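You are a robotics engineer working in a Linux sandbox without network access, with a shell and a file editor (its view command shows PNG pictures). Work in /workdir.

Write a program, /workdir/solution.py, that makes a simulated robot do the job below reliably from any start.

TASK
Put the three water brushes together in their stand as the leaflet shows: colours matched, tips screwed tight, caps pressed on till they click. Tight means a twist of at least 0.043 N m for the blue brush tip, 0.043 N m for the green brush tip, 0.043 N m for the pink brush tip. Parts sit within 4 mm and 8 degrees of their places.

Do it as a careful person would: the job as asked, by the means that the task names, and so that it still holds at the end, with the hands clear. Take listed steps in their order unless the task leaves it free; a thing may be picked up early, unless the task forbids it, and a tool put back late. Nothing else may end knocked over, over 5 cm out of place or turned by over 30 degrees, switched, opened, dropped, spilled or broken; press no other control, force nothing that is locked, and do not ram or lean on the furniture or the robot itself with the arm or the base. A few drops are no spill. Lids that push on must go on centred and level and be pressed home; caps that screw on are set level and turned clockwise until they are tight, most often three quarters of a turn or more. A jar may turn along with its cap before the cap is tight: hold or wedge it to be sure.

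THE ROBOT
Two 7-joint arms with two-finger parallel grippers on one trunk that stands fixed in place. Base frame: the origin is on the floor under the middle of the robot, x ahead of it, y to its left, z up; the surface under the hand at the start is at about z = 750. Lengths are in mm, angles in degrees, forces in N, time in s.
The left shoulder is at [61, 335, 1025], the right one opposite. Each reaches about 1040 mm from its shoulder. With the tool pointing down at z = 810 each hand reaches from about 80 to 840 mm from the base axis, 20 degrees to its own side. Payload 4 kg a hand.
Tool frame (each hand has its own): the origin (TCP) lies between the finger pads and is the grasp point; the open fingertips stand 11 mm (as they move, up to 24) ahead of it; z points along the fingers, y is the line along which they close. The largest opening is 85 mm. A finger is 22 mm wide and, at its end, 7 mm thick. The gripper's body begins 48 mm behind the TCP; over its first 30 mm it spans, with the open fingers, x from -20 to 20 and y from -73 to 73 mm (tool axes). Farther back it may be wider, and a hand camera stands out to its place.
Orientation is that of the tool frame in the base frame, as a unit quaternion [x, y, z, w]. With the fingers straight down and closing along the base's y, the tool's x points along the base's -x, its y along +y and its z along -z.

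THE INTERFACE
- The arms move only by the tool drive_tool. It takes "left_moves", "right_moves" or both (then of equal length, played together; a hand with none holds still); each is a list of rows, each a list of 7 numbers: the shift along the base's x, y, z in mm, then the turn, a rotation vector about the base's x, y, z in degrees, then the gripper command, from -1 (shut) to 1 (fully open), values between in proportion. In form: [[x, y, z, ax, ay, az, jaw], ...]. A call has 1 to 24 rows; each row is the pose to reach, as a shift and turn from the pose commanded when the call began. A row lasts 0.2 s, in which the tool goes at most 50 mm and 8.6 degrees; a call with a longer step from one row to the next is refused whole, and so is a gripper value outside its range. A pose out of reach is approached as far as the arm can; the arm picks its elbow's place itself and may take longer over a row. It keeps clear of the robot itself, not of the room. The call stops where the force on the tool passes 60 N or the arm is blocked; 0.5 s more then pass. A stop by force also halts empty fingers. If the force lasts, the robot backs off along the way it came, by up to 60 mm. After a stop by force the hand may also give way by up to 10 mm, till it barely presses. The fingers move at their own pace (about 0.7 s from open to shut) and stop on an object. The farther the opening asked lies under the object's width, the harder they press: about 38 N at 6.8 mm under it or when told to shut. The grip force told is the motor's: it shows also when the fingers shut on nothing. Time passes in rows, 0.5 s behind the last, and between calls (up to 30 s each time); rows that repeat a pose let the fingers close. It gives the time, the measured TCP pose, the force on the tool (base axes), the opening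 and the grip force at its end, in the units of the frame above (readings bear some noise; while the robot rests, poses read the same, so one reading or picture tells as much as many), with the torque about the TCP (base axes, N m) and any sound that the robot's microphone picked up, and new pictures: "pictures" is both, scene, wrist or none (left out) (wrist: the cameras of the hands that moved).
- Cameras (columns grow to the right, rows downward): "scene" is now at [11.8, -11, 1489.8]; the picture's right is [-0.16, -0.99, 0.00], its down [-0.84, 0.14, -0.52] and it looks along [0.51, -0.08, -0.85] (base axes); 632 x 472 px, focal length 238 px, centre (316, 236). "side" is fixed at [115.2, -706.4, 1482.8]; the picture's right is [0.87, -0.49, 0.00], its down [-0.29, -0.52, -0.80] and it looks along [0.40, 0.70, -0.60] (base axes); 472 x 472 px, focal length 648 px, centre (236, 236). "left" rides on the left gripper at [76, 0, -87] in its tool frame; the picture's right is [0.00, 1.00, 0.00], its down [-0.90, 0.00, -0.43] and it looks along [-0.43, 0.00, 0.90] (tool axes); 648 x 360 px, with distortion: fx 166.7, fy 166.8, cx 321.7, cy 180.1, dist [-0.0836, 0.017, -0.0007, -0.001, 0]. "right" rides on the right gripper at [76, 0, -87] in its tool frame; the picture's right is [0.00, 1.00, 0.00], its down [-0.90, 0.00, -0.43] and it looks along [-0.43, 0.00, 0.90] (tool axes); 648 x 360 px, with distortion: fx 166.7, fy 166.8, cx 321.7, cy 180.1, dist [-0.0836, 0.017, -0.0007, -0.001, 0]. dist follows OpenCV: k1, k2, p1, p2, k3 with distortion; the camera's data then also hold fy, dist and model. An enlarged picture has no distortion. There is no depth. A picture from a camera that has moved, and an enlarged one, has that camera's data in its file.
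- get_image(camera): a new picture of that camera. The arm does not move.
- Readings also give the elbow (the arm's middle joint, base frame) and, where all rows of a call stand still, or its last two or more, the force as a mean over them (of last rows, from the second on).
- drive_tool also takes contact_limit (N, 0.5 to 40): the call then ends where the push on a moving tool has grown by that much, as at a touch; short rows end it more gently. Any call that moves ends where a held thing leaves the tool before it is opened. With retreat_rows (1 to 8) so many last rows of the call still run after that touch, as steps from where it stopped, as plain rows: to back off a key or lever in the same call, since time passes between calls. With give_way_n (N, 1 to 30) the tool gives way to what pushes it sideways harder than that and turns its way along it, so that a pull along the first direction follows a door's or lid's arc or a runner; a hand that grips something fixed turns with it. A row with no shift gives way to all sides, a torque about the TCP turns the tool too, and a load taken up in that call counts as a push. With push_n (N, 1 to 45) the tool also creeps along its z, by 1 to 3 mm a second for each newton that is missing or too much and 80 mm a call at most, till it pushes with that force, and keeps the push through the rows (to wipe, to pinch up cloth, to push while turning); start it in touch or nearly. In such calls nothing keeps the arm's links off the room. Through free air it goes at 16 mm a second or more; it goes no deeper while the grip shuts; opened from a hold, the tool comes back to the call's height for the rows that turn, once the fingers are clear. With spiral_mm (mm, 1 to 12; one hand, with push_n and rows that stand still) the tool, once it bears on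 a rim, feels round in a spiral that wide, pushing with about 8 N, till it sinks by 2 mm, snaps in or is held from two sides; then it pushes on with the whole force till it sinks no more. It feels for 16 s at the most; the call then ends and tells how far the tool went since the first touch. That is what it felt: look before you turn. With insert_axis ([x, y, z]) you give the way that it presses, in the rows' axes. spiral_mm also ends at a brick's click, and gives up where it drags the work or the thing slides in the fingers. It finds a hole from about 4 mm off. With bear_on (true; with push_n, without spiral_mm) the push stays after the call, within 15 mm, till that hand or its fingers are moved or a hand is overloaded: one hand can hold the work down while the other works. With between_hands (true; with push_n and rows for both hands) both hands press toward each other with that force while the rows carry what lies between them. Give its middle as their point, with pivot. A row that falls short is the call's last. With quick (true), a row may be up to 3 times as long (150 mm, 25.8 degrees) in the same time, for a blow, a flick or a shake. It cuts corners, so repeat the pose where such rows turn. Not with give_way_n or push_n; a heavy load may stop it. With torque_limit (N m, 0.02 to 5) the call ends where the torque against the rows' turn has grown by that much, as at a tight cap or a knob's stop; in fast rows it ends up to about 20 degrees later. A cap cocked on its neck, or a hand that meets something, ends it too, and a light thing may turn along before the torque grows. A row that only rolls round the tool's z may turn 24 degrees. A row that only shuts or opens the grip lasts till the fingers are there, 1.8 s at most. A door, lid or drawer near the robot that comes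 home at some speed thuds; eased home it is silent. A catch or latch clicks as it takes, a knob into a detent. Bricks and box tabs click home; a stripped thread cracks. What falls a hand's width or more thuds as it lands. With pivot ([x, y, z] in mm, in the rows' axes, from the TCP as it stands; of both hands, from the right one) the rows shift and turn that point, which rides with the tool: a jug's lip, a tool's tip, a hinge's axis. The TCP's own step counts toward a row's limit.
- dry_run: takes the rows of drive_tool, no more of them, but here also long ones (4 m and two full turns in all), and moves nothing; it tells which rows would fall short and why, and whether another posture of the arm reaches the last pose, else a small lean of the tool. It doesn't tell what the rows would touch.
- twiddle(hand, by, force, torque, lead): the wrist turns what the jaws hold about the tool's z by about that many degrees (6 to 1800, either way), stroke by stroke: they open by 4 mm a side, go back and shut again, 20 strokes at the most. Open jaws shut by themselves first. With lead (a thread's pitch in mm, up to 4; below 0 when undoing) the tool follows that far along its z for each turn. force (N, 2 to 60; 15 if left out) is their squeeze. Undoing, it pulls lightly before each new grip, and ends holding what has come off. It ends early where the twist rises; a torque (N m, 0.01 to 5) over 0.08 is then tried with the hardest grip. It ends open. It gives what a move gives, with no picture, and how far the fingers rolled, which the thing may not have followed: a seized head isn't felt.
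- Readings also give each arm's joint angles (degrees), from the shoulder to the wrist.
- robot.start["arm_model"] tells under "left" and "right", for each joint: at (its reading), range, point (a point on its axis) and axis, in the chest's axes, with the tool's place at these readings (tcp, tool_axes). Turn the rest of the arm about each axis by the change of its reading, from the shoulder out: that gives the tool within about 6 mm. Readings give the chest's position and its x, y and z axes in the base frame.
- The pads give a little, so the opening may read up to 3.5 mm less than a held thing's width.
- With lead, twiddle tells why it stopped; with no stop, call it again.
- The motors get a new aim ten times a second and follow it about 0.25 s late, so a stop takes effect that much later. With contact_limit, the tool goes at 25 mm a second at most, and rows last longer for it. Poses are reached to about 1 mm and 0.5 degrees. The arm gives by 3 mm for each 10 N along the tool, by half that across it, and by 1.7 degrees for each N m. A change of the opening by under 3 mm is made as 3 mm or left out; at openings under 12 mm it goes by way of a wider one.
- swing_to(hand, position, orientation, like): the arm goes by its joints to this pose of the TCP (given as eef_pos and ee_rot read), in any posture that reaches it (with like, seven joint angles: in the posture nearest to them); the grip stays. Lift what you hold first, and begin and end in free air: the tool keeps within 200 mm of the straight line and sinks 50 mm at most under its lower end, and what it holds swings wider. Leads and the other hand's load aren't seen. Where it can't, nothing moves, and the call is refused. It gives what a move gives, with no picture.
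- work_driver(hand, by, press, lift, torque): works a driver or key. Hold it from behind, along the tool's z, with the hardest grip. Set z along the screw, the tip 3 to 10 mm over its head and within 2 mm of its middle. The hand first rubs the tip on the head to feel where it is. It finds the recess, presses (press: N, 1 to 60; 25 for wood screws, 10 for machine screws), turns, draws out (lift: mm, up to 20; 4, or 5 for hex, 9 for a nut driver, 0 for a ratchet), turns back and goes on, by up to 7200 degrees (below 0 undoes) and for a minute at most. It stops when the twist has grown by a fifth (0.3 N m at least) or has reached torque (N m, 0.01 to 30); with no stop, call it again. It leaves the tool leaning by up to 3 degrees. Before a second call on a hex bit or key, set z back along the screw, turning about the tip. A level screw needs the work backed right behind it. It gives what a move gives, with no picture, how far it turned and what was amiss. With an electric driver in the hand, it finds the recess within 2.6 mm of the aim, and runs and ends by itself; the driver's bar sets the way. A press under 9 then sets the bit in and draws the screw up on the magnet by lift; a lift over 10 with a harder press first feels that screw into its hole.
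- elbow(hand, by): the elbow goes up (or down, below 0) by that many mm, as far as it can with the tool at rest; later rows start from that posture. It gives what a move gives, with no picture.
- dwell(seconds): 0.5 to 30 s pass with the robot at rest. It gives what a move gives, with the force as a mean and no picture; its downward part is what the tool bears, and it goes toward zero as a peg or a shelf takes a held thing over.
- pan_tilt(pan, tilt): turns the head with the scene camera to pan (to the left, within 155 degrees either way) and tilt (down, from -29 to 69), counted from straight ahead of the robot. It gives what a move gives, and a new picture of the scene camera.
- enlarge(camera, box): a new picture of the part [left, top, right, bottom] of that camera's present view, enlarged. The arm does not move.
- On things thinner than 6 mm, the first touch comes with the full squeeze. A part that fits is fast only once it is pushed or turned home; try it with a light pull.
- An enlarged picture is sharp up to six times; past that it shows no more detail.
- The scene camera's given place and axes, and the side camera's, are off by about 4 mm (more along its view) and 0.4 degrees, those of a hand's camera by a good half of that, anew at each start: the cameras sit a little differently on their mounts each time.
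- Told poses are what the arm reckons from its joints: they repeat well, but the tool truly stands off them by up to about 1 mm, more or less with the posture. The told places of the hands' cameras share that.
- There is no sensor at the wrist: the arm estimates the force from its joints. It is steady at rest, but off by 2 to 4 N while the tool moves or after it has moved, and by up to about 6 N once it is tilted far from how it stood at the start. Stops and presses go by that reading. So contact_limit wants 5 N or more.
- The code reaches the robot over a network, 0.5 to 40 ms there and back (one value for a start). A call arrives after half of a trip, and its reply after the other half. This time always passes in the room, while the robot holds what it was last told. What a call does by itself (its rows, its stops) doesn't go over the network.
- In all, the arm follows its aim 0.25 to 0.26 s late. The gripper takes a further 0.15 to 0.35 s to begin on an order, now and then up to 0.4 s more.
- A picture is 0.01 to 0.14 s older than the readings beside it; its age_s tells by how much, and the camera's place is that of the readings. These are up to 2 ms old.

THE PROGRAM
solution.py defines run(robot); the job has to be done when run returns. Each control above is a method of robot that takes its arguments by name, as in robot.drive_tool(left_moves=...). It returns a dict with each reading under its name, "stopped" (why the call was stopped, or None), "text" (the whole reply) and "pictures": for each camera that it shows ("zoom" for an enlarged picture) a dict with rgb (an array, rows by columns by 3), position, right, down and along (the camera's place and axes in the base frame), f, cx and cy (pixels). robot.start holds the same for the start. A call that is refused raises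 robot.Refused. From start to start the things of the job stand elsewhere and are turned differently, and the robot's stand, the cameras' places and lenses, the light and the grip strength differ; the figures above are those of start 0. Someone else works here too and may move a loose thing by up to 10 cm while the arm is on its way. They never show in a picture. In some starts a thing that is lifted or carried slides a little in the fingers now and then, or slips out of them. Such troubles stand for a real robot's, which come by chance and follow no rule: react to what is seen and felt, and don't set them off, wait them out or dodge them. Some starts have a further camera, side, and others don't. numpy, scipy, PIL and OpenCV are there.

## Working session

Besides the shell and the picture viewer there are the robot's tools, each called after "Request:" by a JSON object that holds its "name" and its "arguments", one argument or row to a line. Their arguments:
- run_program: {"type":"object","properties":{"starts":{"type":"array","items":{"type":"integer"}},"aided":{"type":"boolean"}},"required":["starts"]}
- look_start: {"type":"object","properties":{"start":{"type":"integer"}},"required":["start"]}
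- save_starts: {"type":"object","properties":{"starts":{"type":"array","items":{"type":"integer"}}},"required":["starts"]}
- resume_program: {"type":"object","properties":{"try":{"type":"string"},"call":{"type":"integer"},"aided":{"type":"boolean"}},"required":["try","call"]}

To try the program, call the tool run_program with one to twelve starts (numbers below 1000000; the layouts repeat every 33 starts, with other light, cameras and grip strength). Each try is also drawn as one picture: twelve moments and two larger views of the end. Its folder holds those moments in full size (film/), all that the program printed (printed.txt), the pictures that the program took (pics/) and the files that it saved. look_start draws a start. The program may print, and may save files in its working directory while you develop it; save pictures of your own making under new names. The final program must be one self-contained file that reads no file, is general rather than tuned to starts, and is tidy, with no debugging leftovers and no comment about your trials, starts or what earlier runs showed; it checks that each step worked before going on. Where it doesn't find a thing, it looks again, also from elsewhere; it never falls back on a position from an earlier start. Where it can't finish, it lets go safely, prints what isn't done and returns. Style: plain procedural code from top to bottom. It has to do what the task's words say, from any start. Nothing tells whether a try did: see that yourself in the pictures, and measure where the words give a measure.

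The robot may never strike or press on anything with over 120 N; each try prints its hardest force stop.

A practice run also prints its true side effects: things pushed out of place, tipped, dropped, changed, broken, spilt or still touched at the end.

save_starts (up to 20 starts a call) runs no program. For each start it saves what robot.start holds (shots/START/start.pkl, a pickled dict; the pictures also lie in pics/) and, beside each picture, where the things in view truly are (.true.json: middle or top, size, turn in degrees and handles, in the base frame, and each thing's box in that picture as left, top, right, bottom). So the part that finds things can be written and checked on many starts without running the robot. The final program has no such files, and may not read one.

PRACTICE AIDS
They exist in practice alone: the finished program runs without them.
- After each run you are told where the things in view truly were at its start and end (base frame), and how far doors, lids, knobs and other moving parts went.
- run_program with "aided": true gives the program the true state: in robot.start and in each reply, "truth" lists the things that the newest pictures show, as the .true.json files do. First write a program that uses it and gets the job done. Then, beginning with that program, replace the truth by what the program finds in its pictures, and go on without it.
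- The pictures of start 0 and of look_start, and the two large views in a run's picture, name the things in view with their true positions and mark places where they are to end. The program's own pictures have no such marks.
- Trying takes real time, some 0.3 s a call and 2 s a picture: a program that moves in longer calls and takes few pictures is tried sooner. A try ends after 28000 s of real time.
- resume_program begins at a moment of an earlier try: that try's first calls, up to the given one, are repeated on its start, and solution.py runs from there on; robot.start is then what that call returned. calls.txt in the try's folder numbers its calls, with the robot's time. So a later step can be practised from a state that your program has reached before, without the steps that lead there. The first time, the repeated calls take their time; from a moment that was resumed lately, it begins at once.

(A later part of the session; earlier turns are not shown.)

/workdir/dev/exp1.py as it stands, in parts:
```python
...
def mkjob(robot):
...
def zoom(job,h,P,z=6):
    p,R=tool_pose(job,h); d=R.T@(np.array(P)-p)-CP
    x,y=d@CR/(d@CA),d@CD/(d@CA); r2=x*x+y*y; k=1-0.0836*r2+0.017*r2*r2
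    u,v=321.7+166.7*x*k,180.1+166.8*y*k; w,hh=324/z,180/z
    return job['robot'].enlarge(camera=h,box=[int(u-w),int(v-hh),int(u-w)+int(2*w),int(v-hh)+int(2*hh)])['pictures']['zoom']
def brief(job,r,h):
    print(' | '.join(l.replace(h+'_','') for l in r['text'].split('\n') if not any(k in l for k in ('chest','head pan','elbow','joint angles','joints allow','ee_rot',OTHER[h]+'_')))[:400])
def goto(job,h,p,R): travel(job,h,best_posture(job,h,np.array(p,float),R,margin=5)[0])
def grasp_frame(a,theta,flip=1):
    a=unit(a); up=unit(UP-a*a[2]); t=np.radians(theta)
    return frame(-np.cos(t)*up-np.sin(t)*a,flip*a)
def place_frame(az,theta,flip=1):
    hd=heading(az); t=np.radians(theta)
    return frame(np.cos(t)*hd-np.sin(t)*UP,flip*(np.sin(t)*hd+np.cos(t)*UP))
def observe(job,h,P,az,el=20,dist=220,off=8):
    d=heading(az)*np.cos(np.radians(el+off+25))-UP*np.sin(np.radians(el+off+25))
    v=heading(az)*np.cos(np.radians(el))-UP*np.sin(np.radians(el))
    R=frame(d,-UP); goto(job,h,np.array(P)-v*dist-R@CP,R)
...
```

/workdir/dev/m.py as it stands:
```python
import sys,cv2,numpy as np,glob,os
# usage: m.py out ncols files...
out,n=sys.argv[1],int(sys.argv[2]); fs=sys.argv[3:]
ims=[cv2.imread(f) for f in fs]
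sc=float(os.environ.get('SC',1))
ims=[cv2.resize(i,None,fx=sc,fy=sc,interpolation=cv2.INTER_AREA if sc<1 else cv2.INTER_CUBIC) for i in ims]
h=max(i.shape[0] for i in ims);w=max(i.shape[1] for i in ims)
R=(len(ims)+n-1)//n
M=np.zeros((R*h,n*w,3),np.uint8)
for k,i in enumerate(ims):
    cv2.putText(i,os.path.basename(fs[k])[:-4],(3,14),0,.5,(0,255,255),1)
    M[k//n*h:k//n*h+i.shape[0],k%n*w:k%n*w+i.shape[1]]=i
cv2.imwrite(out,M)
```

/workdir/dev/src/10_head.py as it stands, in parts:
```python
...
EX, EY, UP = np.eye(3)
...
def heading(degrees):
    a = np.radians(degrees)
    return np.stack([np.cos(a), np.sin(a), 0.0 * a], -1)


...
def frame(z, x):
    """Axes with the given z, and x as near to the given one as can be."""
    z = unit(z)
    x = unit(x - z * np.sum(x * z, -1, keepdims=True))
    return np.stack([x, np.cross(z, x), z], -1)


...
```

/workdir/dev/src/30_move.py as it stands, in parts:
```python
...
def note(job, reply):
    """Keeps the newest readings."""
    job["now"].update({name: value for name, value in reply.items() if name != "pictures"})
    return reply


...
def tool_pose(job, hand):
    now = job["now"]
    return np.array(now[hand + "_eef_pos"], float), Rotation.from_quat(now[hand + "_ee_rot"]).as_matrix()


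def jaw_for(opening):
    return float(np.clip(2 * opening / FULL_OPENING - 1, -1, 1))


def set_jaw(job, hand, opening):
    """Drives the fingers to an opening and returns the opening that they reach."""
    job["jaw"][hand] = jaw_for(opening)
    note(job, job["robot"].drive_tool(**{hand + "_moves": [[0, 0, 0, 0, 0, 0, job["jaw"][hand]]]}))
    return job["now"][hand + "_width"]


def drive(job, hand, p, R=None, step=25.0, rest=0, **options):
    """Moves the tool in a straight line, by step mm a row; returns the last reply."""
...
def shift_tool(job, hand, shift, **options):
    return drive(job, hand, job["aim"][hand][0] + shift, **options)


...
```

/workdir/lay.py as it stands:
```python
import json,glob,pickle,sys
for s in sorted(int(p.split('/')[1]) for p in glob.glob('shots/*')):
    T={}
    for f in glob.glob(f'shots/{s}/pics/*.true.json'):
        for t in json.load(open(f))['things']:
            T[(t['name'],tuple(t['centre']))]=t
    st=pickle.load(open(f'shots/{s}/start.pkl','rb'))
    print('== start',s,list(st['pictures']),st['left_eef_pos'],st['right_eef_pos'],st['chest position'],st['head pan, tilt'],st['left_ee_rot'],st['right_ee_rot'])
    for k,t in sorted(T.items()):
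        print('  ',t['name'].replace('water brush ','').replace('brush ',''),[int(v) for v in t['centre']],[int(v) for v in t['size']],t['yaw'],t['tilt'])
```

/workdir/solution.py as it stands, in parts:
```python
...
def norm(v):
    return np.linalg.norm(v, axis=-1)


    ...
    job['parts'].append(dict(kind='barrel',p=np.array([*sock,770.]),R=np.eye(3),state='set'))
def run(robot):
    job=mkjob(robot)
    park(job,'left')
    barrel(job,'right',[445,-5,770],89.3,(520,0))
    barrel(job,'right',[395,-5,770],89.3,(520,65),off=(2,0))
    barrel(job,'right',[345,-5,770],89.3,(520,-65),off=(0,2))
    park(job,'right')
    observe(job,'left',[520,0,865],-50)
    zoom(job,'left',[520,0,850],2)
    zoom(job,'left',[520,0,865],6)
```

View /workdir/dev/o.png

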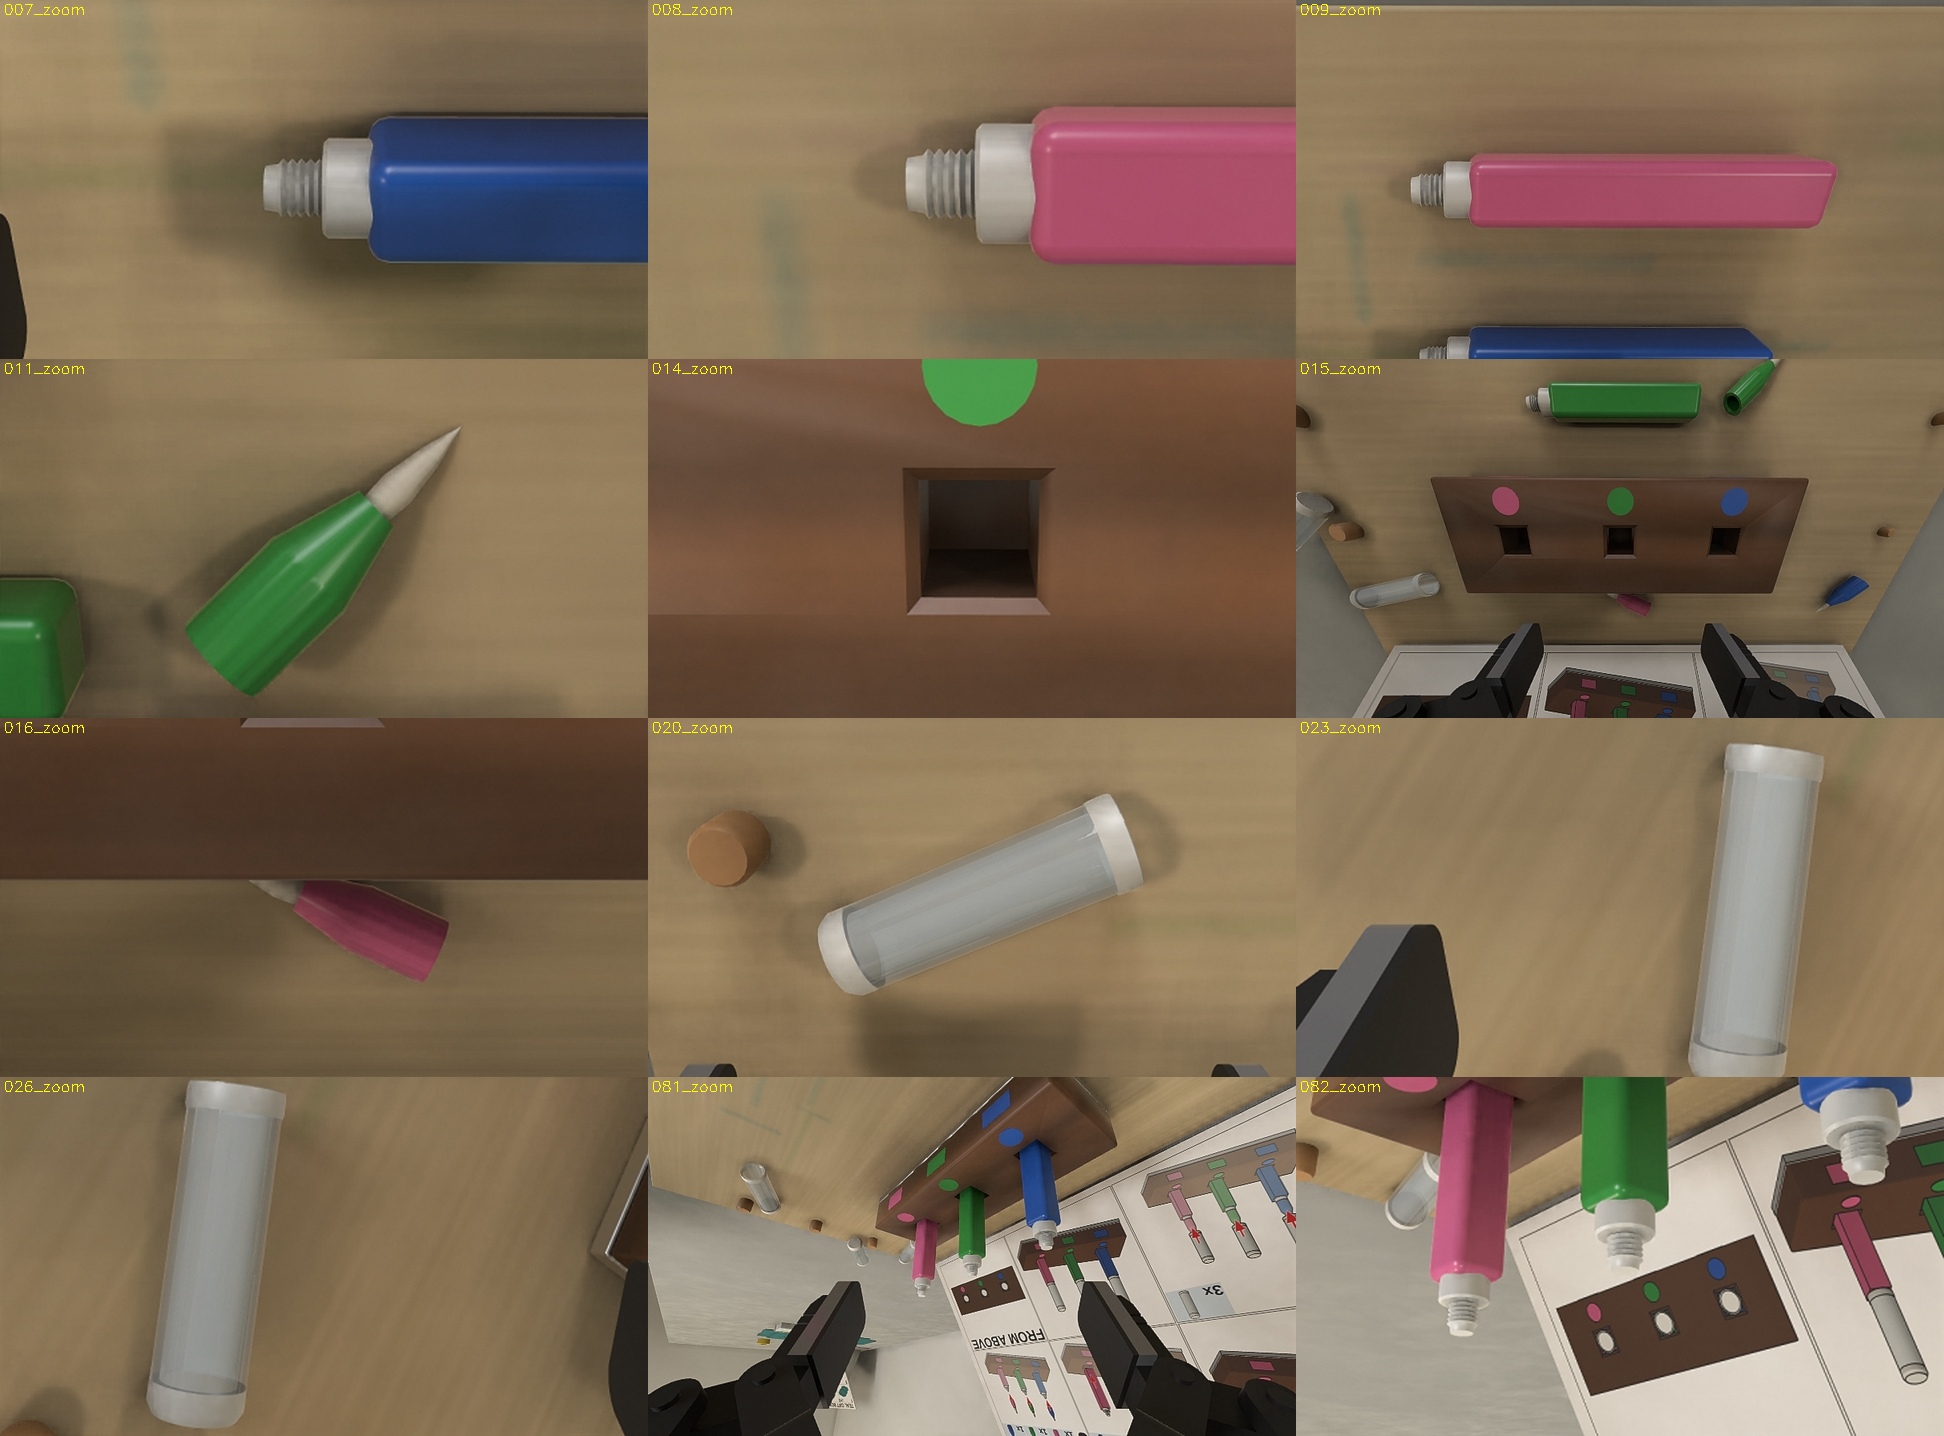

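```bash
cd /workdir && cat > dev/build.sh <<'EOF'
#!/bin/bash
# build.sh [extra files]: concatenates dev/src/*.py (+ extra) into solution.py
cd /workdir; cat dev/src/*.py "$@" > solution.py; python3 -m py_compile solution.py
EOF
chmod +x dev/build.sh
python3 - <<'EOF'
import json,numpy as np
def bp(n,u,v,z):
    c=json.load(open(f'runs/003_start0/pics/{n}_zoom.json'))
    d=np.array(c['along'])+np.array(c['right'])*(u-c['cx'])/c['f']+np.array(c['down'])*(v-c['cy'])/c['f']
    p=np.array(c['position']); return p+d*(z-p[2])/d[2]
print(open('runs/003_start0/pics/011_zoom.json').read())
a=bp('011',219,303,768.5);b=bp('011',461,68,768.5);print(a,b,np.linalg.norm(b-a),np.degrees(np.arctan2(*(b-a)[1::-1])))
a=bp('020',1128-648,838-718,771.5);b=bp('020',830-648,960-718,771.5);print(a,b,np.linalg.norm(b-a),np.degrees(np.arctan2(*(b-a)[1::-1])))
EOF
python3 lay.py | head -30
```

```text
{"position": [384.6, 80.5, 888.0], "right": [-0.0007, 1.0, -0.0033], "down": [0.904, 0.0022, 0.4275], "along": [0.4275, -0.0027, -0.904], "f": 986.3, "cx": 333.9, "cy": 252.0, "age_s": 0.037}
[448.90095669  64.35687771 768.5       ] [416.01933984  95.76931977 768.5       ] 45.474632960896734 136.3090302555715
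[ 377.53626039 -122.81736757  771.5       ] [ 403.28591509 -182.23439467  771.5       ] 64.75668170726534 -66.56945920579624
== start 0 ['scene', 'right', 'left', 'side'] [446.0, 112.5, 1110.2] [485.9, -396.4, 1039.9] [-0.1, 0.0, 1024.8] [-9.2, 58.7] [0.0, 1.0, 0.0, 0.0] [0.0, 1.0, -0.001, 0.001]
   blue barrel [395, -5, 770] [16, 16, 99] 89.0 90
   blue tip [574, 183, 769] [13, 13, 39] 48.0 91
   green barrel [445, -5, 770] [16, 16, 99] 89.0 90
   green tip [431, 80, 767] [13, 13, 43] -176.0 102
   leaflet [722, 0, 895] [420, 193, 265] -90.0 0
   pink barrel [345, -5, 770] [16, 16, 99] 89.0 90
   pink tip [576, 3, 767] [13, 13, 46] -56.0 101
   cap [390, -152, 771] [19, 18, 61] 24.0 90
   cap [516, -233, 771] [19, 18, 61] -147.0 90
   cap [567, -182, 771] [19, 18, 61] 13.0 90
   drawing board [565, 0, 762] [460, 520, 24] -90.0 0
   stand [520, 0, 780] [210, 72, 36] -90.0 0
== start 1 ['scene', 'right', 'left', 'side'] [491.9, 229.3, 1022.6] [427.5, -168.5, 1112.3] [-0.2, -0.0, 1024.7] [2.5, 62.5] [-0.001, 1.0, 0.0, -0.002] [-0.001, 1.0, 0.0, 0.0]
   blue barrel [345, 96, 770] [16, 16, 99] 90.0 90
   blue tip [360, 331, 769] [13, 13, 39] 146.0 91
   green barrel [395, 96, 770] [16, 16, 99] 90.0 90
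   green tip [268, 139, 768] [13, 13, 43] 90.0 103
   leaflet [672, 100, 895] [420, 193, 265] -90.0 0
   pink barrel [295, 96, 770] [16, 16, 99] 90.0 90
   pink tip [524, 278, 768] [13, 13, 46] -170.0 101
   cap [322, 15, 771] [19, 18, 61] -80.0 90
   cap [363, -104, 771] [19, 18, 61] -34.0 90
   cap [404, -37, 771] [19, 18, 61] -108.0 90
   drawing board [515, 100, 762] [460, 520, 24] -90.0 0
   stand [479, 103, 780] [210, 72, 36] -77.0 0
== start 2 ['scene', 'right', 'left', 'side'] [435.2, 148.5, 1059.2] [527.8, -338.9, 1018.5] [0.0, -0.1, 1024.7] [2.3, 56.5] [-0.001, 1.0, 0.0, 0.0] [0.0, 1.0, 0.0, 0.001]
   blue barrel [295, 46, 770] [16, 16, 99] 90.0 90
   blue tip [245, 148, 769] [13, 13, 39] -153.0 91
   green barrel [345, 46, 770] [16, 16, 99] 90.0 90
```

```bash
cd /workdir && cat > dev/exp2.py <<'EOF'
def seated(job):
    for y in (-65,0,65): job['parts'].append(dict(kind='barrel',p=np.array([520.,y,768.]),R=np.eye(3),state='set'))
def tr(r,name):
    for t in r.get('truth',[]):
        if name in t.get('name',''): print('  T',{k:v for k,v in t.items() if k!='box'})
def pick_tip(job,h,c,a,L,theta=40,corner=8,surf=762):
    base=np.array(c)-a*L/2
    R=grasp_frame(a,theta)
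    low=max([np.array([sx*11,0,24.4]) for sx in (1,-1)],key=lambda v:-(R@v)[2])
    g=base+a*corner; g[2]=surf
    p=g-R@low
    set_jaw(job,h,26); goto(job,h,p+[0,0,60],R)
    drive(job,h,p+UP*6,R)
    r=drive(job,h,p+[0,0,-6],R,step=2,contact_limit=6); brief(job,r,h); print('exp',p)
    shift_tool(job,h,1.5*UP)
    p,R=tool_pose(job,h); b=R.T@(base-p); b[1]=0
    print('w',set_jaw(job,h,9),job['now'][h+'_grip_force'])
    job['held'][h]=dict(kind='tip',colour='green',grip_p=b,grip_R=R.T@frame(a,UP))
    shift_tool(job,h,70*UP)
    return b
def run(robot):
    job=mkjob(robot); seated(job); h='right'
    a=heading(136.3)*np.cos(np.radians(12))-UP*np.sin(np.radians(12))
    b=pick_tip(job,h,[431,80,767],a,43)
    R=place_frame(60,40); p=np.array([520,0,867])-R@b
    goto(job,h,p+[0,0,40],R)
    observe(job,'left',[520,0,872],-40,el=12,dist=190)
    drive(job,h,p+[0,0,4],R)
    print(tool_pose(job,h)[0]-p)
    zoom(job,'left',[520,0,872],6)
    zoom(job,h,[520,0,872],4)
    r=robot.get_image(camera='left'); tr(r,'green')
    print(repr(b),repr(p))
EOF
sed -i 's/^def run(robot):/def run_old(robot):/' dev/exp1.py; dev/build.sh dev/exp1.py dev/exp2.py
```

```text
(no output)
```

Request:
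{"name": "resume_program", "arguments": {
  "try": "008_start0",
  "call": 62,
  "aided": true
}}

```text
start 0: the program crashed; ended at 113 s after 1 calls; force stops 0; side effects: none; picture: runs/009_start0/film.png
truly, at the start (base frame, mm): water brush stand middle [520.0, 0.0, 780.0], turned -90.0 degrees; blue brush barrel middle [395.0, -5.0, 770.0], turned 89.0 degrees; green brush barrel middle [445.0, -5.0, 770.0], turned 89.0 degrees; pink brush barrel middle [345.0, -5.0, 770.0], turned 89.0 degrees; blue brush tip middle [574.0, 183.0, 769.0], turned 48.0 degrees; water brush cap middle [516.0, -233.0, 771.0], turned -147.0 degrees; green brush tip middle [431.0, 80.0, 767.0], turned -176.0 degrees; water brush cap middle [567.0, -182.0, 771.0], turned 13.0 degrees; pink brush tip middle [576.0, 3.0, 767.0], turned -56.0 degrees; water brush cap middle [390.0, -152.0, 771.0], turned 24.0 degrees; water brush drawing board middle [565.0, 0.0, 762.0], turned -90.0 degrees; leaflet middle [722.0, 0.0, 895.0], turned -90.0 degrees
truly, at the end (base frame, mm): water brush stand middle [520.0, 0.0, 780.0], turned -90.0 degrees; blue brush barrel middle [521.0, 65.0, 818.0], turned 0.0 degrees; green brush barrel middle [520.0, 1.0, 818.0], turned 0.0 degrees; pink brush barrel middle [520.0, -65.0, 818.0], turned 0.0 degrees; blue brush tip middle [574.0, 183.0, 769.0], turned 48.0 degrees; water brush cap middle [516.0, -233.0, 771.0], turned -147.0 degrees; green brush tip middle [431.0, 80.0, 767.0], turned -176.0 degrees; water brush cap middle [567.0, -182.0, 771.0], turned 13.0 degrees; pink brush tip middle [576.0, 3.0, 767.0], turned -56.0 degrees; water brush cap middle [390.0, -152.0, 771.0], turned 23.0 degrees; water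 brush drawing board middle [565.0, 0.0, 762.0], turned -90.0 degrees; leaflet middle [722.0, 0.0, 895.0], turned -90.0 degrees
Traceback (most recent call last):
  File "solution.py", line 548, in run
    b=pick_tip(job,h,[431,80,767],a,43)
  File "solution.py", line 536, in pick_tip
    set_jaw(job,h,26); goto(job,h,p+[0,0,60],R)
                       ~~~~^^^^^^^^^^^^^^^^^^^^
  File "solution.py", line 495, in goto
    def goto(job,h,p,R): travel(job,h,best_posture(job,h,np.array(p,float),R,margin=5)[0])
                                      ~~~~~~~~~~~~^^^^^^^^^^^^^^^^^^^^^^^^^^^^^^^^^^^^
  File "solution.py", line 466, in best_posture
    raise Setback("the %s arm can't reach a pose that is needed" % hand)
<run_path>.Setback: the right arm can't reach a pose that is needed
```

```bash
cd /workdir && sed -i "s/    job=mkjob(robot); seated(job); h='right'/    job=mkjob(robot); seated(job); h='right'; park(job,'left')/" dev/exp2.py; dev/build.sh dev/exp1.py dev/exp2.py
```

```text
(no output)
```

Request:
{"name": "resume_program", "arguments": {
  "try": "008_start0",
  "call": 62,
  "aided": true
}}

```text
start 0: the program ran to its end; ended at 152 s after 24 calls; force stops 0; side effects: wb green tip is still touched; picture: runs/010_start0/film.png
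truly, at the start (base frame, mm): water brush stand middle [520.0, 0.0, 780.0], turned -90.0 degrees; blue brush barrel middle [395.0, -5.0, 770.0], turned 89.0 degrees; green brush barrel middle [445.0, -5.0, 770.0], turned 89.0 degrees; pink brush barrel middle [345.0, -5.0, 770.0], turned 89.0 degrees; blue brush tip middle [574.0, 183.0, 769.0], turned 48.0 degrees; water brush cap middle [516.0, -233.0, 771.0], turned -147.0 degrees; green brush tip middle [431.0, 80.0, 767.0], turned -176.0 degrees; water brush cap middle [567.0, -182.0, 771.0], turned 13.0 degrees; pink brush tip middle [576.0, 3.0, 767.0], turned -56.0 degrees; water brush cap middle [390.0, -152.0, 771.0], turned 24.0 degrees; water brush drawing board middle [565.0, 0.0, 762.0], turned -90.0 degrees; leaflet middle [722.0, 0.0, 895.0], turned -90.0 degrees
truly, at the end (base frame, mm): water brush stand middle [520.0, 0.0, 780.0], turned -90.0 degrees; blue brush barrel middle [521.0, 65.0, 818.0], turned 0.0 degrees; green brush barrel middle [520.0, 1.0, 818.0], turned 0.0 degrees; pink brush barrel middle [520.0, -65.0, 818.0], turned 0.0 degrees; blue brush tip middle [574.0, 183.0, 769.0], turned 48.0 degrees; water brush cap middle [516.0, -233.0, 771.0], turned -147.0 degrees; green brush tip middle [520.0, 0.0, 892.0], turned -136.0 degrees; water brush cap middle [567.0, -182.0, 771.0], turned 13.0 degrees; pink brush tip middle [576.0, 3.0, 767.0], turned -56.0 degrees; water brush cap middle [390.0, -152.0, 771.0], turned 23.0 degrees; water brush drawing board middle [565.0, 0.0, 762.0], turned -90.0 degrees; leaflet middle [722.0, 0.0, 895.0], turned -90.0 degrees
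time_s: 127.7 | eef_pos: [431.3, 79.2, 785.8] | force: [0.4, -1.2, -0.2] | torque: [0.14, -0.2, 0.1] | width: 26.0 | grip_force: 0.0 | stopped in row 7 (right hand): the force on the tool changed by as much as was asked; the commanded pose now lies on the row's line, as far along as the tool got
exp [431.54  79.48 785.69]
w 12.8 18.4
[0.25 0.19 3.74]
  T {'name': 'green brush barrel', 'centre': [520.0, 1.0, 818.0], 'size': [16.0, 16.0, 99.0], 'yaw': 0.0, 'tilt': 0, 'foot_top_z': [768.0, 867.0]}
  T {'name': 'green brush tip', 'centre': [520.0, 0.0, 892.0], 'size': [13.0, 13.0, 43.0], 'yaw': -136.0, 'tilt': 0, 'foot_top_z': [870.0, 913.0]}
array([-0.15,  0.  , 25.59]) array([510.25, -16.89, 883.56])
```

```bash
cd /workdir && tail -n 4 runs/010_start0/calls.txt; ls runs/010_start0/pics; python3 dev/m.py dev/o.png 2 runs/010_start0/pics/*zoom.png
```

```text
82 151.8 s drive_tool
83 151.8 s enlarge
84 151.8 s enlarge
85 151.8 s get_image
081_zoom.json
081_zoom.png
108_zoom.json
108_zoom.png
109_zoom.json
109_zoom.png
110_left.json
110_left.png
```

View /workdir/dev/o.png

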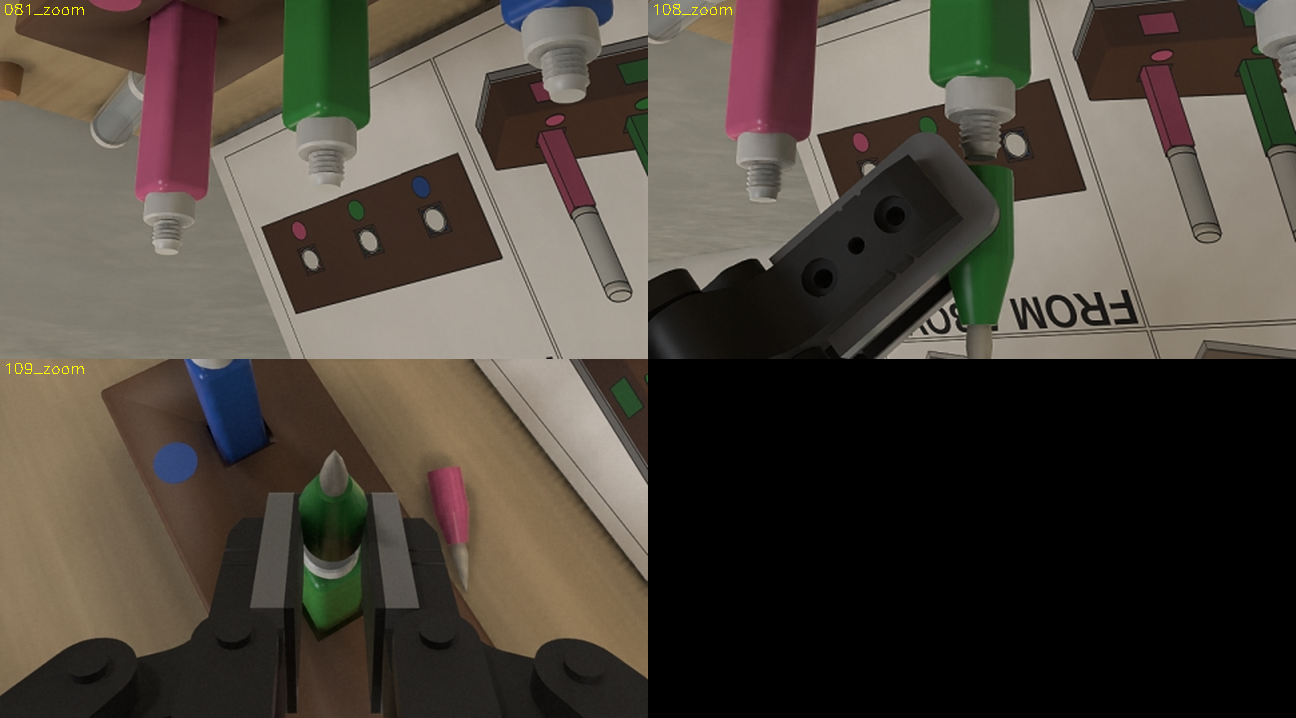

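```bash
cd /workdir && sed -i 's/^def run(robot):/def run_old2(robot):/' dev/exp2.py; cat > dev/exp3.py <<'EOF'
def look(job,robot):
    zoom(job,'left',[520,0,875],5)
    r=robot.get_image(camera='left'); tr(r,'green'); tr(r,'stand')
def run(robot):
    job=mkjob(robot); seated(job); h='right'
    R=place_frame(60,40); p=np.array([510.25,-16.89,883.56])
    job['aim'][h]=(p+4*UP,R); job['jaw'][h]=jaw_for(9)
    r=drive(job,h,p+[0,0,-12],R,step=1.5,contact_limit=5); brief(job,r,h); print('depth',p[2]-tool_pose(job,h)[0][2])
    look(job,robot)
    set_jaw(job,h,24)
    look(job,robot)
    shift_tool(job,h,-R[:,2]*40)
    look(job,robot)
    R=frame(-UP,heading(90))
    goto(job,h,[520,0,950],R)
    r=drive(job,h,np.array([520,0,889.]),R)
    look(job,robot)
EOF
dev/build.sh dev/exp1.py dev/exp2.py dev/exp3.py
```

```text
(no output)
```

Request:
{"name": "resume_program", "arguments": {
  "try": "010_start0",
  "call": 85,
  "aided": true
}}

```text
start 0: the program ran to its end; ended at 164 s after 14 calls; force stops 0; side effects: none; picture: runs/011_start0/film.png
truly, at the start (base frame, mm): water brush stand middle [520.0, 0.0, 780.0], turned -90.0 degrees; blue brush barrel middle [395.0, -5.0, 770.0], turned 89.0 degrees; green brush barrel middle [445.0, -5.0, 770.0], turned 89.0 degrees; pink brush barrel middle [345.0, -5.0, 770.0], turned 89.0 degrees; blue brush tip middle [574.0, 183.0, 769.0], turned 48.0 degrees; water brush cap middle [516.0, -233.0, 771.0], turned -147.0 degrees; green brush tip middle [431.0, 80.0, 767.0], turned -176.0 degrees; water brush cap middle [567.0, -182.0, 771.0], turned 13.0 degrees; pink brush tip middle [576.0, 3.0, 767.0], turned -56.0 degrees; water brush cap middle [390.0, -152.0, 771.0], turned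 24.0 degrees; water brush drawing board middle [565.0, 0.0, 762.0], turned -90.0 degrees; leaflet middle [722.0, 0.0, 895.0], turned -90.0 degrees
truly, at the end (base frame, mm): water brush stand middle [520.0, 0.0, 780.0], turned -90.0 degrees; blue brush barrel middle [521.0, 65.0, 818.0], turned 0.0 degrees; green brush barrel middle [520.0, 0.0, 818.0], turned 0.0 degrees; pink brush barrel middle [520.0, -65.0, 818.0], turned 0.0 degrees; blue brush tip middle [574.0, 183.0, 769.0], turned 48.0 degrees; water brush cap middle [516.0, -233.0, 771.0], turned -147.0 degrees; green brush tip middle [520.0, 0.0, 885.0], turned -136.0 degrees; water brush cap middle [567.0, -182.0, 771.0], turned 13.0 degrees; pink brush tip middle [576.0, 3.0, 767.0], turned -56.0 degrees; water brush cap middle [390.0, -152.0, 771.0], turned 23.0 degrees; water brush drawing board middle [565.0, 0.0, 762.0], turned -90.0 degrees; leaflet middle [722.0, 0.0, 895.0], turned -90.0 degrees
time_s: 154.1 | eef_pos: [510.6, -16.6, 880.5] | force: [-0.1, -0.1, -0.4] | torque: [0.32, -0.17, 0.0] | width: 12.8 | grip_force: 18.3 | stopped in row 9 (right hand): the force on the tool changed by as much as was asked; the commanded pose now lies on the row's line, as far along as the tool got
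depth 3.0599999999999454
  T {'name': 'green brush barrel', 'centre': [520.0, 0.0, 818.0], 'size': [16.0, 16.0, 99.0], 'yaw': 0.0, 'tilt': 0, 'foot_top_z': [768.0, 868.0]}
  T {'name': 'green brush tip', 'centre': [520.0, 0.0, 885.0], 'size': [13.0, 13.0, 43.0], 'yaw': -136.0, 'tilt': 0, 'foot_top_z': [863.0, 906.0]}
  T {'name': 'water brush stand', 'centre': [520.0, 0.0, 780.0], 'size': [210.0, 72.0, 36.0], 'yaw': -90.0, 'tilt': 0, 'foot_top_z': [762.0, 798.0]}
  T {'name': 'green brush barrel', 'centre': [520.0, 0.0, 818.0], 'size': [16.0, 16.0, 99.0], 'yaw': 0.0, 'tilt': 0, 'foot_top_z': [768.0, 867.0]}
  T {'name': 'green brush tip', 'centre': [520.0, 0.0, 885.0], 'size': [13.0, 13.0, 43.0], 'yaw': -136.0, 'tilt': 0, 'foot_top_z': [863.0, 906.0]}
  T {'name': 'water brush stand', 'centre': [520.0, 0.0, 780.0], 'size': [210.0, 72.0, 36.0], 'yaw': -90.0, 'tilt': 0, 'foot_top_z': [762.0, 798.0]}
  T {'name': 'green brush barrel', 'centre': [520.0, 0.0, 818.0], 'size': [16.0, 16.0, 99.0], 'yaw': 0.0, 'tilt': 0, 'foot_top_z': [768.0, 867.0]}
  T {'name': 'green brush tip', 'centre': [520.0, 0.0, 885.0], 'size': [13.0, 13.0, 43.0], 'yaw': -136.0, 'tilt': 0, 'foot_top_z': [863.0, 906.0]}
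  T {'name': 'water brush stand', 'centre': [520.0, 0.0, 780.0], 'size': [210.0, 72.0, 36.0], 'yaw': -90.0, 'tilt': 0, 'foot_top_z': [762.0, 798.0]}
  T {'name': 'green brush barrel', 'centre': [520.0, 0.0, 818.0], 'size': [16.0, 16.0, 99.0], 'yaw': 0.0, 'tilt': 0, 'foot_top_z': [768.0, 867.0]}
  T {'name': 'green brush tip', 'centre': [520.0, 0.0, 885.0], 'size': [13.0, 13.0, 43.0], 'yaw': -136.0, 'tilt': 0, 'foot_top_z': [863.0, 906.0]}
  T {'name': 'water brush stand', 'centre': [520.0, 0.0, 780.0], 'size': [210.0, 72.0, 36.0], 'yaw': -90.0, 'tilt': 0, 'foot_top_z': [762.0, 798.0]}
```

```bash
cd /workdir && tail -n 2 runs/011_start0/calls.txt; python3 dev/m.py dev/o.png 2 runs/011_start0/pics/*zoom.png
```

```text
98 164.3 s enlarge
99 164.3 s get_image
```

View /workdir/dev/o.png

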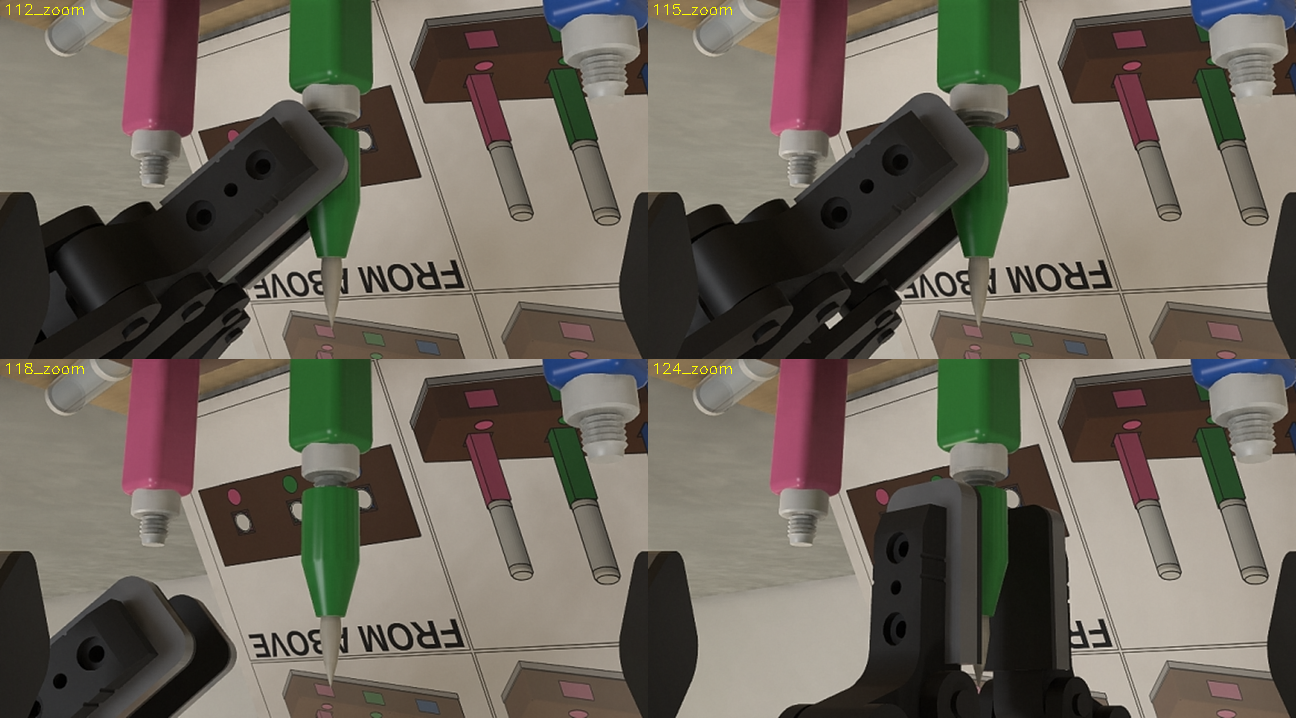

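```bash
cd /workdir && sed -i 's/^def run(robot):/def run_old3(robot):/' dev/exp3.py; cat > dev/exp4.py <<'EOF'
def run(robot):
    job=mkjob(robot); seated(job); h='right'
    for k in range(4):
        r=note(job,robot.twiddle(hand=h,by=540,force=15,torque=0.06,lead=1.0)); print(r['text'] if k==0 else '', r.keys() if k==0 else ''); brief(job,r,h); print(r['right_joint angles'])
        zoom(job,'left',[520,0,875],5)
        r2=robot.get_image(camera='left'); tr(r2,'green')
        if r['stopped']: print('STOP',r['stopped'])
EOF
dev/build.sh dev/exp[1-4].py
```

```text
(no output)
```

Request:
{"name": "resume_program", "arguments": {
  "try": "011_start0",
  "call": 99,
  "aided": true
}}

```text
start 0: the program ran to its end; ended at 276 s after 12 calls; force stops 0; side effects: none; picture: runs/012_start0/film.png
truly, at the start (base frame, mm): water brush stand middle [520.0, 0.0, 780.0], turned -90.0 degrees; blue brush barrel middle [395.0, -5.0, 770.0], turned 89.0 degrees; green brush barrel middle [445.0, -5.0, 770.0], turned 89.0 degrees; pink brush barrel middle [345.0, -5.0, 770.0], turned 89.0 degrees; blue brush tip middle [574.0, 183.0, 769.0], turned 48.0 degrees; water brush cap middle [516.0, -233.0, 771.0], turned -147.0 degrees; green brush tip middle [431.0, 80.0, 767.0], turned -176.0 degrees; water brush cap middle [567.0, -182.0, 771.0], turned 13.0 degrees; pink brush tip middle [576.0, 3.0, 767.0], turned -56.0 degrees; water brush cap middle [390.0, -152.0, 771.0], turned 24.0 degrees; water brush drawing board middle [565.0, 0.0, 762.0], turned -90.0 degrees; leaflet middle [722.0, 0.0, 895.0], turned -90.0 degrees
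truly, at the end (base frame, mm): water brush stand middle [520.0, 0.0, 780.0], turned -90.0 degrees; blue brush barrel middle [520.0, 65.0, 818.0], turned 0.0 degrees; green brush barrel middle [520.0, 0.0, 818.0], turned -1.0 degrees; pink brush barrel middle [520.0, -65.0, 818.0], turned 0.0 degrees; blue brush tip middle [574.0, 183.0, 769.0], turned 48.0 degrees; water brush cap middle [516.0, -233.0, 771.0], turned -147.0 degrees; green brush tip middle [520.0, 0.0, 881.0], turned -137.0 degrees; water brush cap middle [567.0, -182.0, 771.0], turned 13.0 degrees; pink brush tip middle [576.0, 3.0, 767.0], turned -56.0 degrees; water brush cap middle [390.0, -152.0, 771.0], turned 23.0 degrees; water brush drawing board middle [565.0, 0.0, 762.0], turned -90.0 degrees; leaflet middle [722.0, 0.0, 895.0], turned -90.0 degrees
7.5] | force: [-0.7, -1.2, -0.2] | mean force: [-0.69, -0.98, -0.31] | torque: [0.08, -0.1, 0.07] | width: 20.0 | grip_force: 0.0 | fingers rolled: 540.0 | strokes: 4
[46.7, 43.0, 21.4, 74.7, -16.4, 64.9, -113.7]
  T {'name': 'green brush barrel', 'centre': [520.0, 0.0, 818.0], 'size': [16.0, 16.0, 99.0], 'yaw': -4.0, 'tilt': 0, 'foot_top_z': [768.0, 868.0]}
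  T {'name': 'green brush tip', 'centre': [520.0, 0.0, 883.0], 'size': [13.0, 13.0, 43.0], 'yaw': 44.0, 'tilt': 0, 'foot_top_z': [862.0, 905.0]}
 
time_s: 252.4 | eef_pos: [520.4, -1.2, 887.0] | force: [0.8, -0.8, -0.7] | mean force: [0.96, -0.87, -0.73] | torque: [0.18, 0.19, -0.01] | width: 20.8 | grip_force: 0.0 | fingers rolled: 509.0 | strokes: 5 | stopped: the twist at the wrist rose to the torque asked for
[38.7, 42.4, 7.1, 74.0, -6.3, 64.1, -62.5]
  T {'name': 'green brush barrel', 'centre': [520.0, 0.0, 818.0], 'size': [16.0, 16.0, 99.0], 'yaw': -1.0, 'tilt': 0, 'foot_top_z': [768.0, 868.0]}
  T {'name': 'green brush tip', 'centre': [520.0, 0.0, 881.0], 'size': [13.0, 13.0, 43.0], 'yaw': -136.0, 'tilt': 0, 'foot_top_z': [860.0, 903.0]}
STOP the twist at the wrist rose to the torque asked for
 
time_s: 264.5 | eef_pos: [520.2, -0.5, 886.7] | force: [-0.2, -2.2, 0.3] | mean force: [-0.2, -2.23, 0.32] | torque: [0.32, -0.05, 0.04] | width: 20.0 | grip_force: 0.1 | fingers rolled: 2.0 | strokes: 2 | stopped: the twist at the wrist rose to the torque asked for
[40.0, 42.4, 9.5, 74.1, -8.2, 64.1, -71.0]
  T {'name': 'green brush barrel', 'centre': [520.0, 0.0, 818.0], 'size': [16.0, 16.0, 99.0], 'yaw': -2.0, 'tilt': 0, 'foot_top_z': [768.0, 867.0]}
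  T {'name': 'green brush tip', 'centre': [520.0, 0.0, 881.0], 'size': [13.0, 13.0, 43.0], 'yaw': -138.0, 'tilt': 0, 'foot_top_z': [860.0, 903.0]}
STOP the twist at the wrist rose to the torque asked for
 
time_s: 275.9 | eef_pos: [520.3, -0.5, 886.8] | force: [0.9, -0.4, 0.7] | mean force: [0.93, -0.42, 0.69] | torque: [0.15, 0.1, 0.02] | width: 20.0 | grip_force: 0.0 | fingers rolled: 2.0 | strokes: 2 | stopped: the twist at the wrist rose to the torque asked for
[41.3, 42.3, 12.1, 74.6, -10.3, 63.8, -80.1]
  T {'name': 'green brush barrel', 'centre': [520.0, 0.0, 818.0], 'size': [16.0, 16.0, 99.0], 'yaw': -1.0, 'tilt': 0, 'foot_top_z': [768.0, 867.0]}
  T {'name': 'green brush tip', 'centre': [520.0, 0.0, 881.0], 'size': [13.0, 13.0, 43.0], 'yaw': -137.0, 'tilt': 0, 'foot_top_z': [860.0, 903.0]}
STOP the twist at the wrist rose to the torque asked for
```

```bash
cd /workdir && head -c 2500 runs/012_start0/printed.txt; tail -n 13 runs/012_start0/calls.txt; sed -i 's/^def run(robot):/def run_old4(robot):/' dev/exp4.py; cat > dev/exp5.py <<'EOF'
def yaws(robot):
    r=robot.get_image(camera='left'); print('   ',[(t['name'][-6:],t['yaw'],t['foot_top_z'][0]) for t in r['truth'] if 'green' in t['name'] or 'stand' in t['name']])
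def run(robot):
    job=mkjob(robot); seated(job); h='right'
    for tq in (0.05,0.07,0.08,0.1,0.13,0.17,0.22,0.3):
        r=note(job,robot.twiddle(hand=h,by=90,force=15,torque=tq,lead=1.0)); print(tq,r['fingers rolled'],r['strokes'],r['stopped'],r.get('sound'))
        yaws(robot)
EOF
dev/build.sh dev/exp[1-5].py
```

```text
time_s: 199.7
left_eef_pos: [465.8, 45.7, 903.3]
left_ee_rot: [0.316, 0.868, -0.131, 0.36]
left_force: [0.3, 0.8, -0.2]
left_mean force: [0.41, 0.77, -0.25]
left_torque: [-0.15, 0.05, -0.15]
left_width: 85.2
left_grip_force: 0.1
left_joint angles: [59.1, 25.1, 36.8, 136.5, 43.4, -31.4, 141.0]
left_elbow: [159.0, 177.0, 1404.1]
right_eef_pos: [520.5, 0.1, 887.5]
right_ee_rot: [0.707, -0.707, -0.002, -0.004]
right_force: [-0.7, -1.2, -0.2]
right_mean force: [-0.69, -0.98, -0.31]
right_torque: [0.08, -0.1, 0.07]
right_width: 20.0
right_grip_force: 0.0
right_joint angles: [46.7, 43.0, 21.4, 74.7, -16.4, 64.9, -113.7]
right_elbow: [261.9, -123.9, 1331.0]
chest position: [-0.1, 0.0, 1024.8]
chest axes: [[1.0, 0.0, 0.0], [0.0, 1.0, 0.0], [0.0, 0.0, 1.0]]
head pan, tilt: [-9.2, 58.7]
fingers rolled: 540.0
strokes: 4 dict_keys(['stopped', 'text', 'time_s', 'left_eef_pos', 'left_ee_rot', 'left_force', 'left_mean force', 'left_torque', 'left_width', 'left_grip_force', 'left_joint angles', 'left_elbow', 'right_eef_pos', 'right_ee_rot', 'right_force', 'right_mean force', 'right_torque', 'right_width', 'right_grip_force', 'right_joint angles', 'right_elbow', 'chest position', 'chest axes', 'head pan, tilt', 'fingers rolled', 'strokes', 'truth', 'pictures'])
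time_s: 199.7 | eef_pos: [520.5, 0.1, 887.5] | force: [-0.7, -1.2, -0.2] | mean force: [-0.69, -0.98, -0.31] | torque: [0.08, -0.1, 0.07] | width: 20.0 | grip_force: 0.0 | fingers rolled: 540.0 | strokes: 4
[46.7, 43.0, 21.4, 74.7, -16.4, 64.9, -113.7]
  T {'name': 'green brush barrel', 'centre': [520.0, 0.0, 818.0], 'size': [16.0, 16.0, 99.0], 'yaw': -4.0, 'tilt': 0, 'foot_top_z': [768.0, 868.0]}
  T {'name': 'green brush tip', 'centre': [520.0, 0.0, 883.0], 'size': [13.0, 13.0, 43.0], 'yaw': 44.0, 'tilt': 0, 'foot_top_z': [862.0, 905.0]}
 
time_s: 252.4 | eef_pos: [520.4, -1.2, 887.0] | force: [0.8, -0.8, -0.7] | mean force: [0.96, -0.87, -0.73] | torque: [0.18, 0.19, -0.01] | width: 20.8 | grip_force: 0.0 | fingers rolled: 509.0 | strokes: 5 | stopped: the twist at the wrist rose to the torque asked for
[38.7, 42.4, 7.1, 74.0, -6.3, 64.1, -62.5]
  T {'name': 'green brush barrel', 'centre': [520.0, 0.0, 818.0], 'size': [16.0, 16.0, 99.0], 'yaw': -1.0, 'tilt': 0, 'foot_top_z': [768.0, 868.0]}
  T {'name': 'green brush tip', 'centre': [520.0, 0.0, 881.0], 'size': [13.0, 13.0, 43.0], 'yaw': -136.0, 'tilt': 0, 'foot_top_z': [860.0, 903.0]}
STOP the twist at the wrist rose to the torque asked for
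 
time_s: 264.5 | eef_p99 164.3 s get_image
100 199.7 s twiddle
101 199.7 s enlarge
102 199.7 s get_image
103 252.4 s twiddle
104 252.5 s enlarge
105 252.5 s get_image
106 264.5 s twiddle
107 264.5 s enlarge
108 264.5 s get_image
109 275.9 s twiddle
110 275.9 s enlarge
111 276.0 s get_image
```

Request:
{"name": "resume_program", "arguments": {
  "try": "012_start0",
  "call": 105,
  "aided": true
}}

```text
start 0: the program ran to its end; ended at 351 s after 16 calls; force stops 0; side effects: none; picture: runs/013_start0/film.png
truly, at the start (base frame, mm): water brush stand middle [520.0, 0.0, 780.0], turned -90.0 degrees; blue brush barrel middle [395.0, -5.0, 770.0], turned 89.0 degrees; green brush barrel middle [445.0, -5.0, 770.0], turned 89.0 degrees; pink brush barrel middle [345.0, -5.0, 770.0], turned 89.0 degrees; blue brush tip middle [574.0, 183.0, 769.0], turned 48.0 degrees; water brush cap middle [516.0, -233.0, 771.0], turned -147.0 degrees; green brush tip middle [431.0, 80.0, 767.0], turned -176.0 degrees; water brush cap middle [567.0, -182.0, 771.0], turned 13.0 degrees; pink brush tip middle [576.0, 3.0, 767.0], turned -56.0 degrees; water brush cap middle [390.0, -152.0, 771.0], turned 24.0 degrees; water brush drawing board middle [565.0, 0.0, 762.0], turned -90.0 degrees; leaflet middle [722.0, 0.0, 895.0], turned -90.0 degrees
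truly, at the end (base frame, mm): water brush stand middle [520.0, 0.0, 780.0], turned -90.0 degrees; blue brush barrel middle [521.0, 65.0, 818.0], turned 0.0 degrees; green brush barrel middle [520.0, 0.0, 818.0], turned -5.0 degrees; pink brush barrel middle [520.0, -65.0, 818.0], turned 0.0 degrees; blue brush tip middle [574.0, 183.0, 769.0], turned 48.0 degrees; water brush cap middle [516.0, -233.0, 771.0], turned -147.0 degrees; green brush tip middle [520.0, 0.0, 881.0], turned -141.0 degrees; water brush cap middle [567.0, -182.0, 771.0], turned 13.0 degrees; pink brush tip middle [576.0, 3.0, 767.0], turned -56.0 degrees; water brush cap middle [390.0, -152.0, 771.0], turned 23.0 degrees; water brush drawing board middle [565.0, 0.0, 762.0], turned -90.0 degrees; leaflet middle [722.0, 0.0, 895.0], turned -90.0 degrees
0.05 2.0 2 the twist at the wrist rose to the torque asked for None
    [(' stand', -90.0, 762.0), ('barrel', -2.0, 768.0), ('sh tip', -138.0, 860.0)]
0.07 2.0 2 the twist at the wrist rose to the torque asked for None
    [(' stand', -90.0, 762.0), ('barrel', -1.0, 768.0), ('sh tip', -136.0, 860.0)]
0.08 9.0 2 the twist at the wrist rose to the torque asked for None
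    [(' stand', -90.0, 762.0), ('barrel', -1.0, 768.0), ('sh tip', -137.0, 860.0)]
0.1 2.0 2 the twist at the wrist rose to the torque asked for None
    [(' stand', -90.0, 762.0), ('barrel', -3.0, 768.0), ('sh tip', -139.0, 860.0)]
0.13 8.0 2 the twist at the wrist rose to the torque asked for None
    [(' stand', -90.0, 762.0), ('barrel', -2.0, 768.0), ('sh tip', -138.0, 860.0)]
0.17 8.0 2 the twist at the wrist rose to the torque asked for None
    [(' stand', -90.0, 762.0), ('barrel', -3.0, 768.0), ('sh tip', -138.0, 860.0)]
0.22 11.0 2 the twist at the wrist rose to the torque asked for None
    [(' stand', -90.0, 762.0), ('barrel', -3.0, 768.0), ('sh tip', -139.0, 860.0)]
0.3 90.0 2 None None
    [(' stand', -90.0, 762.0), ('barrel', -5.0, 768.0), ('sh tip', -141.0, 860.0)]
```

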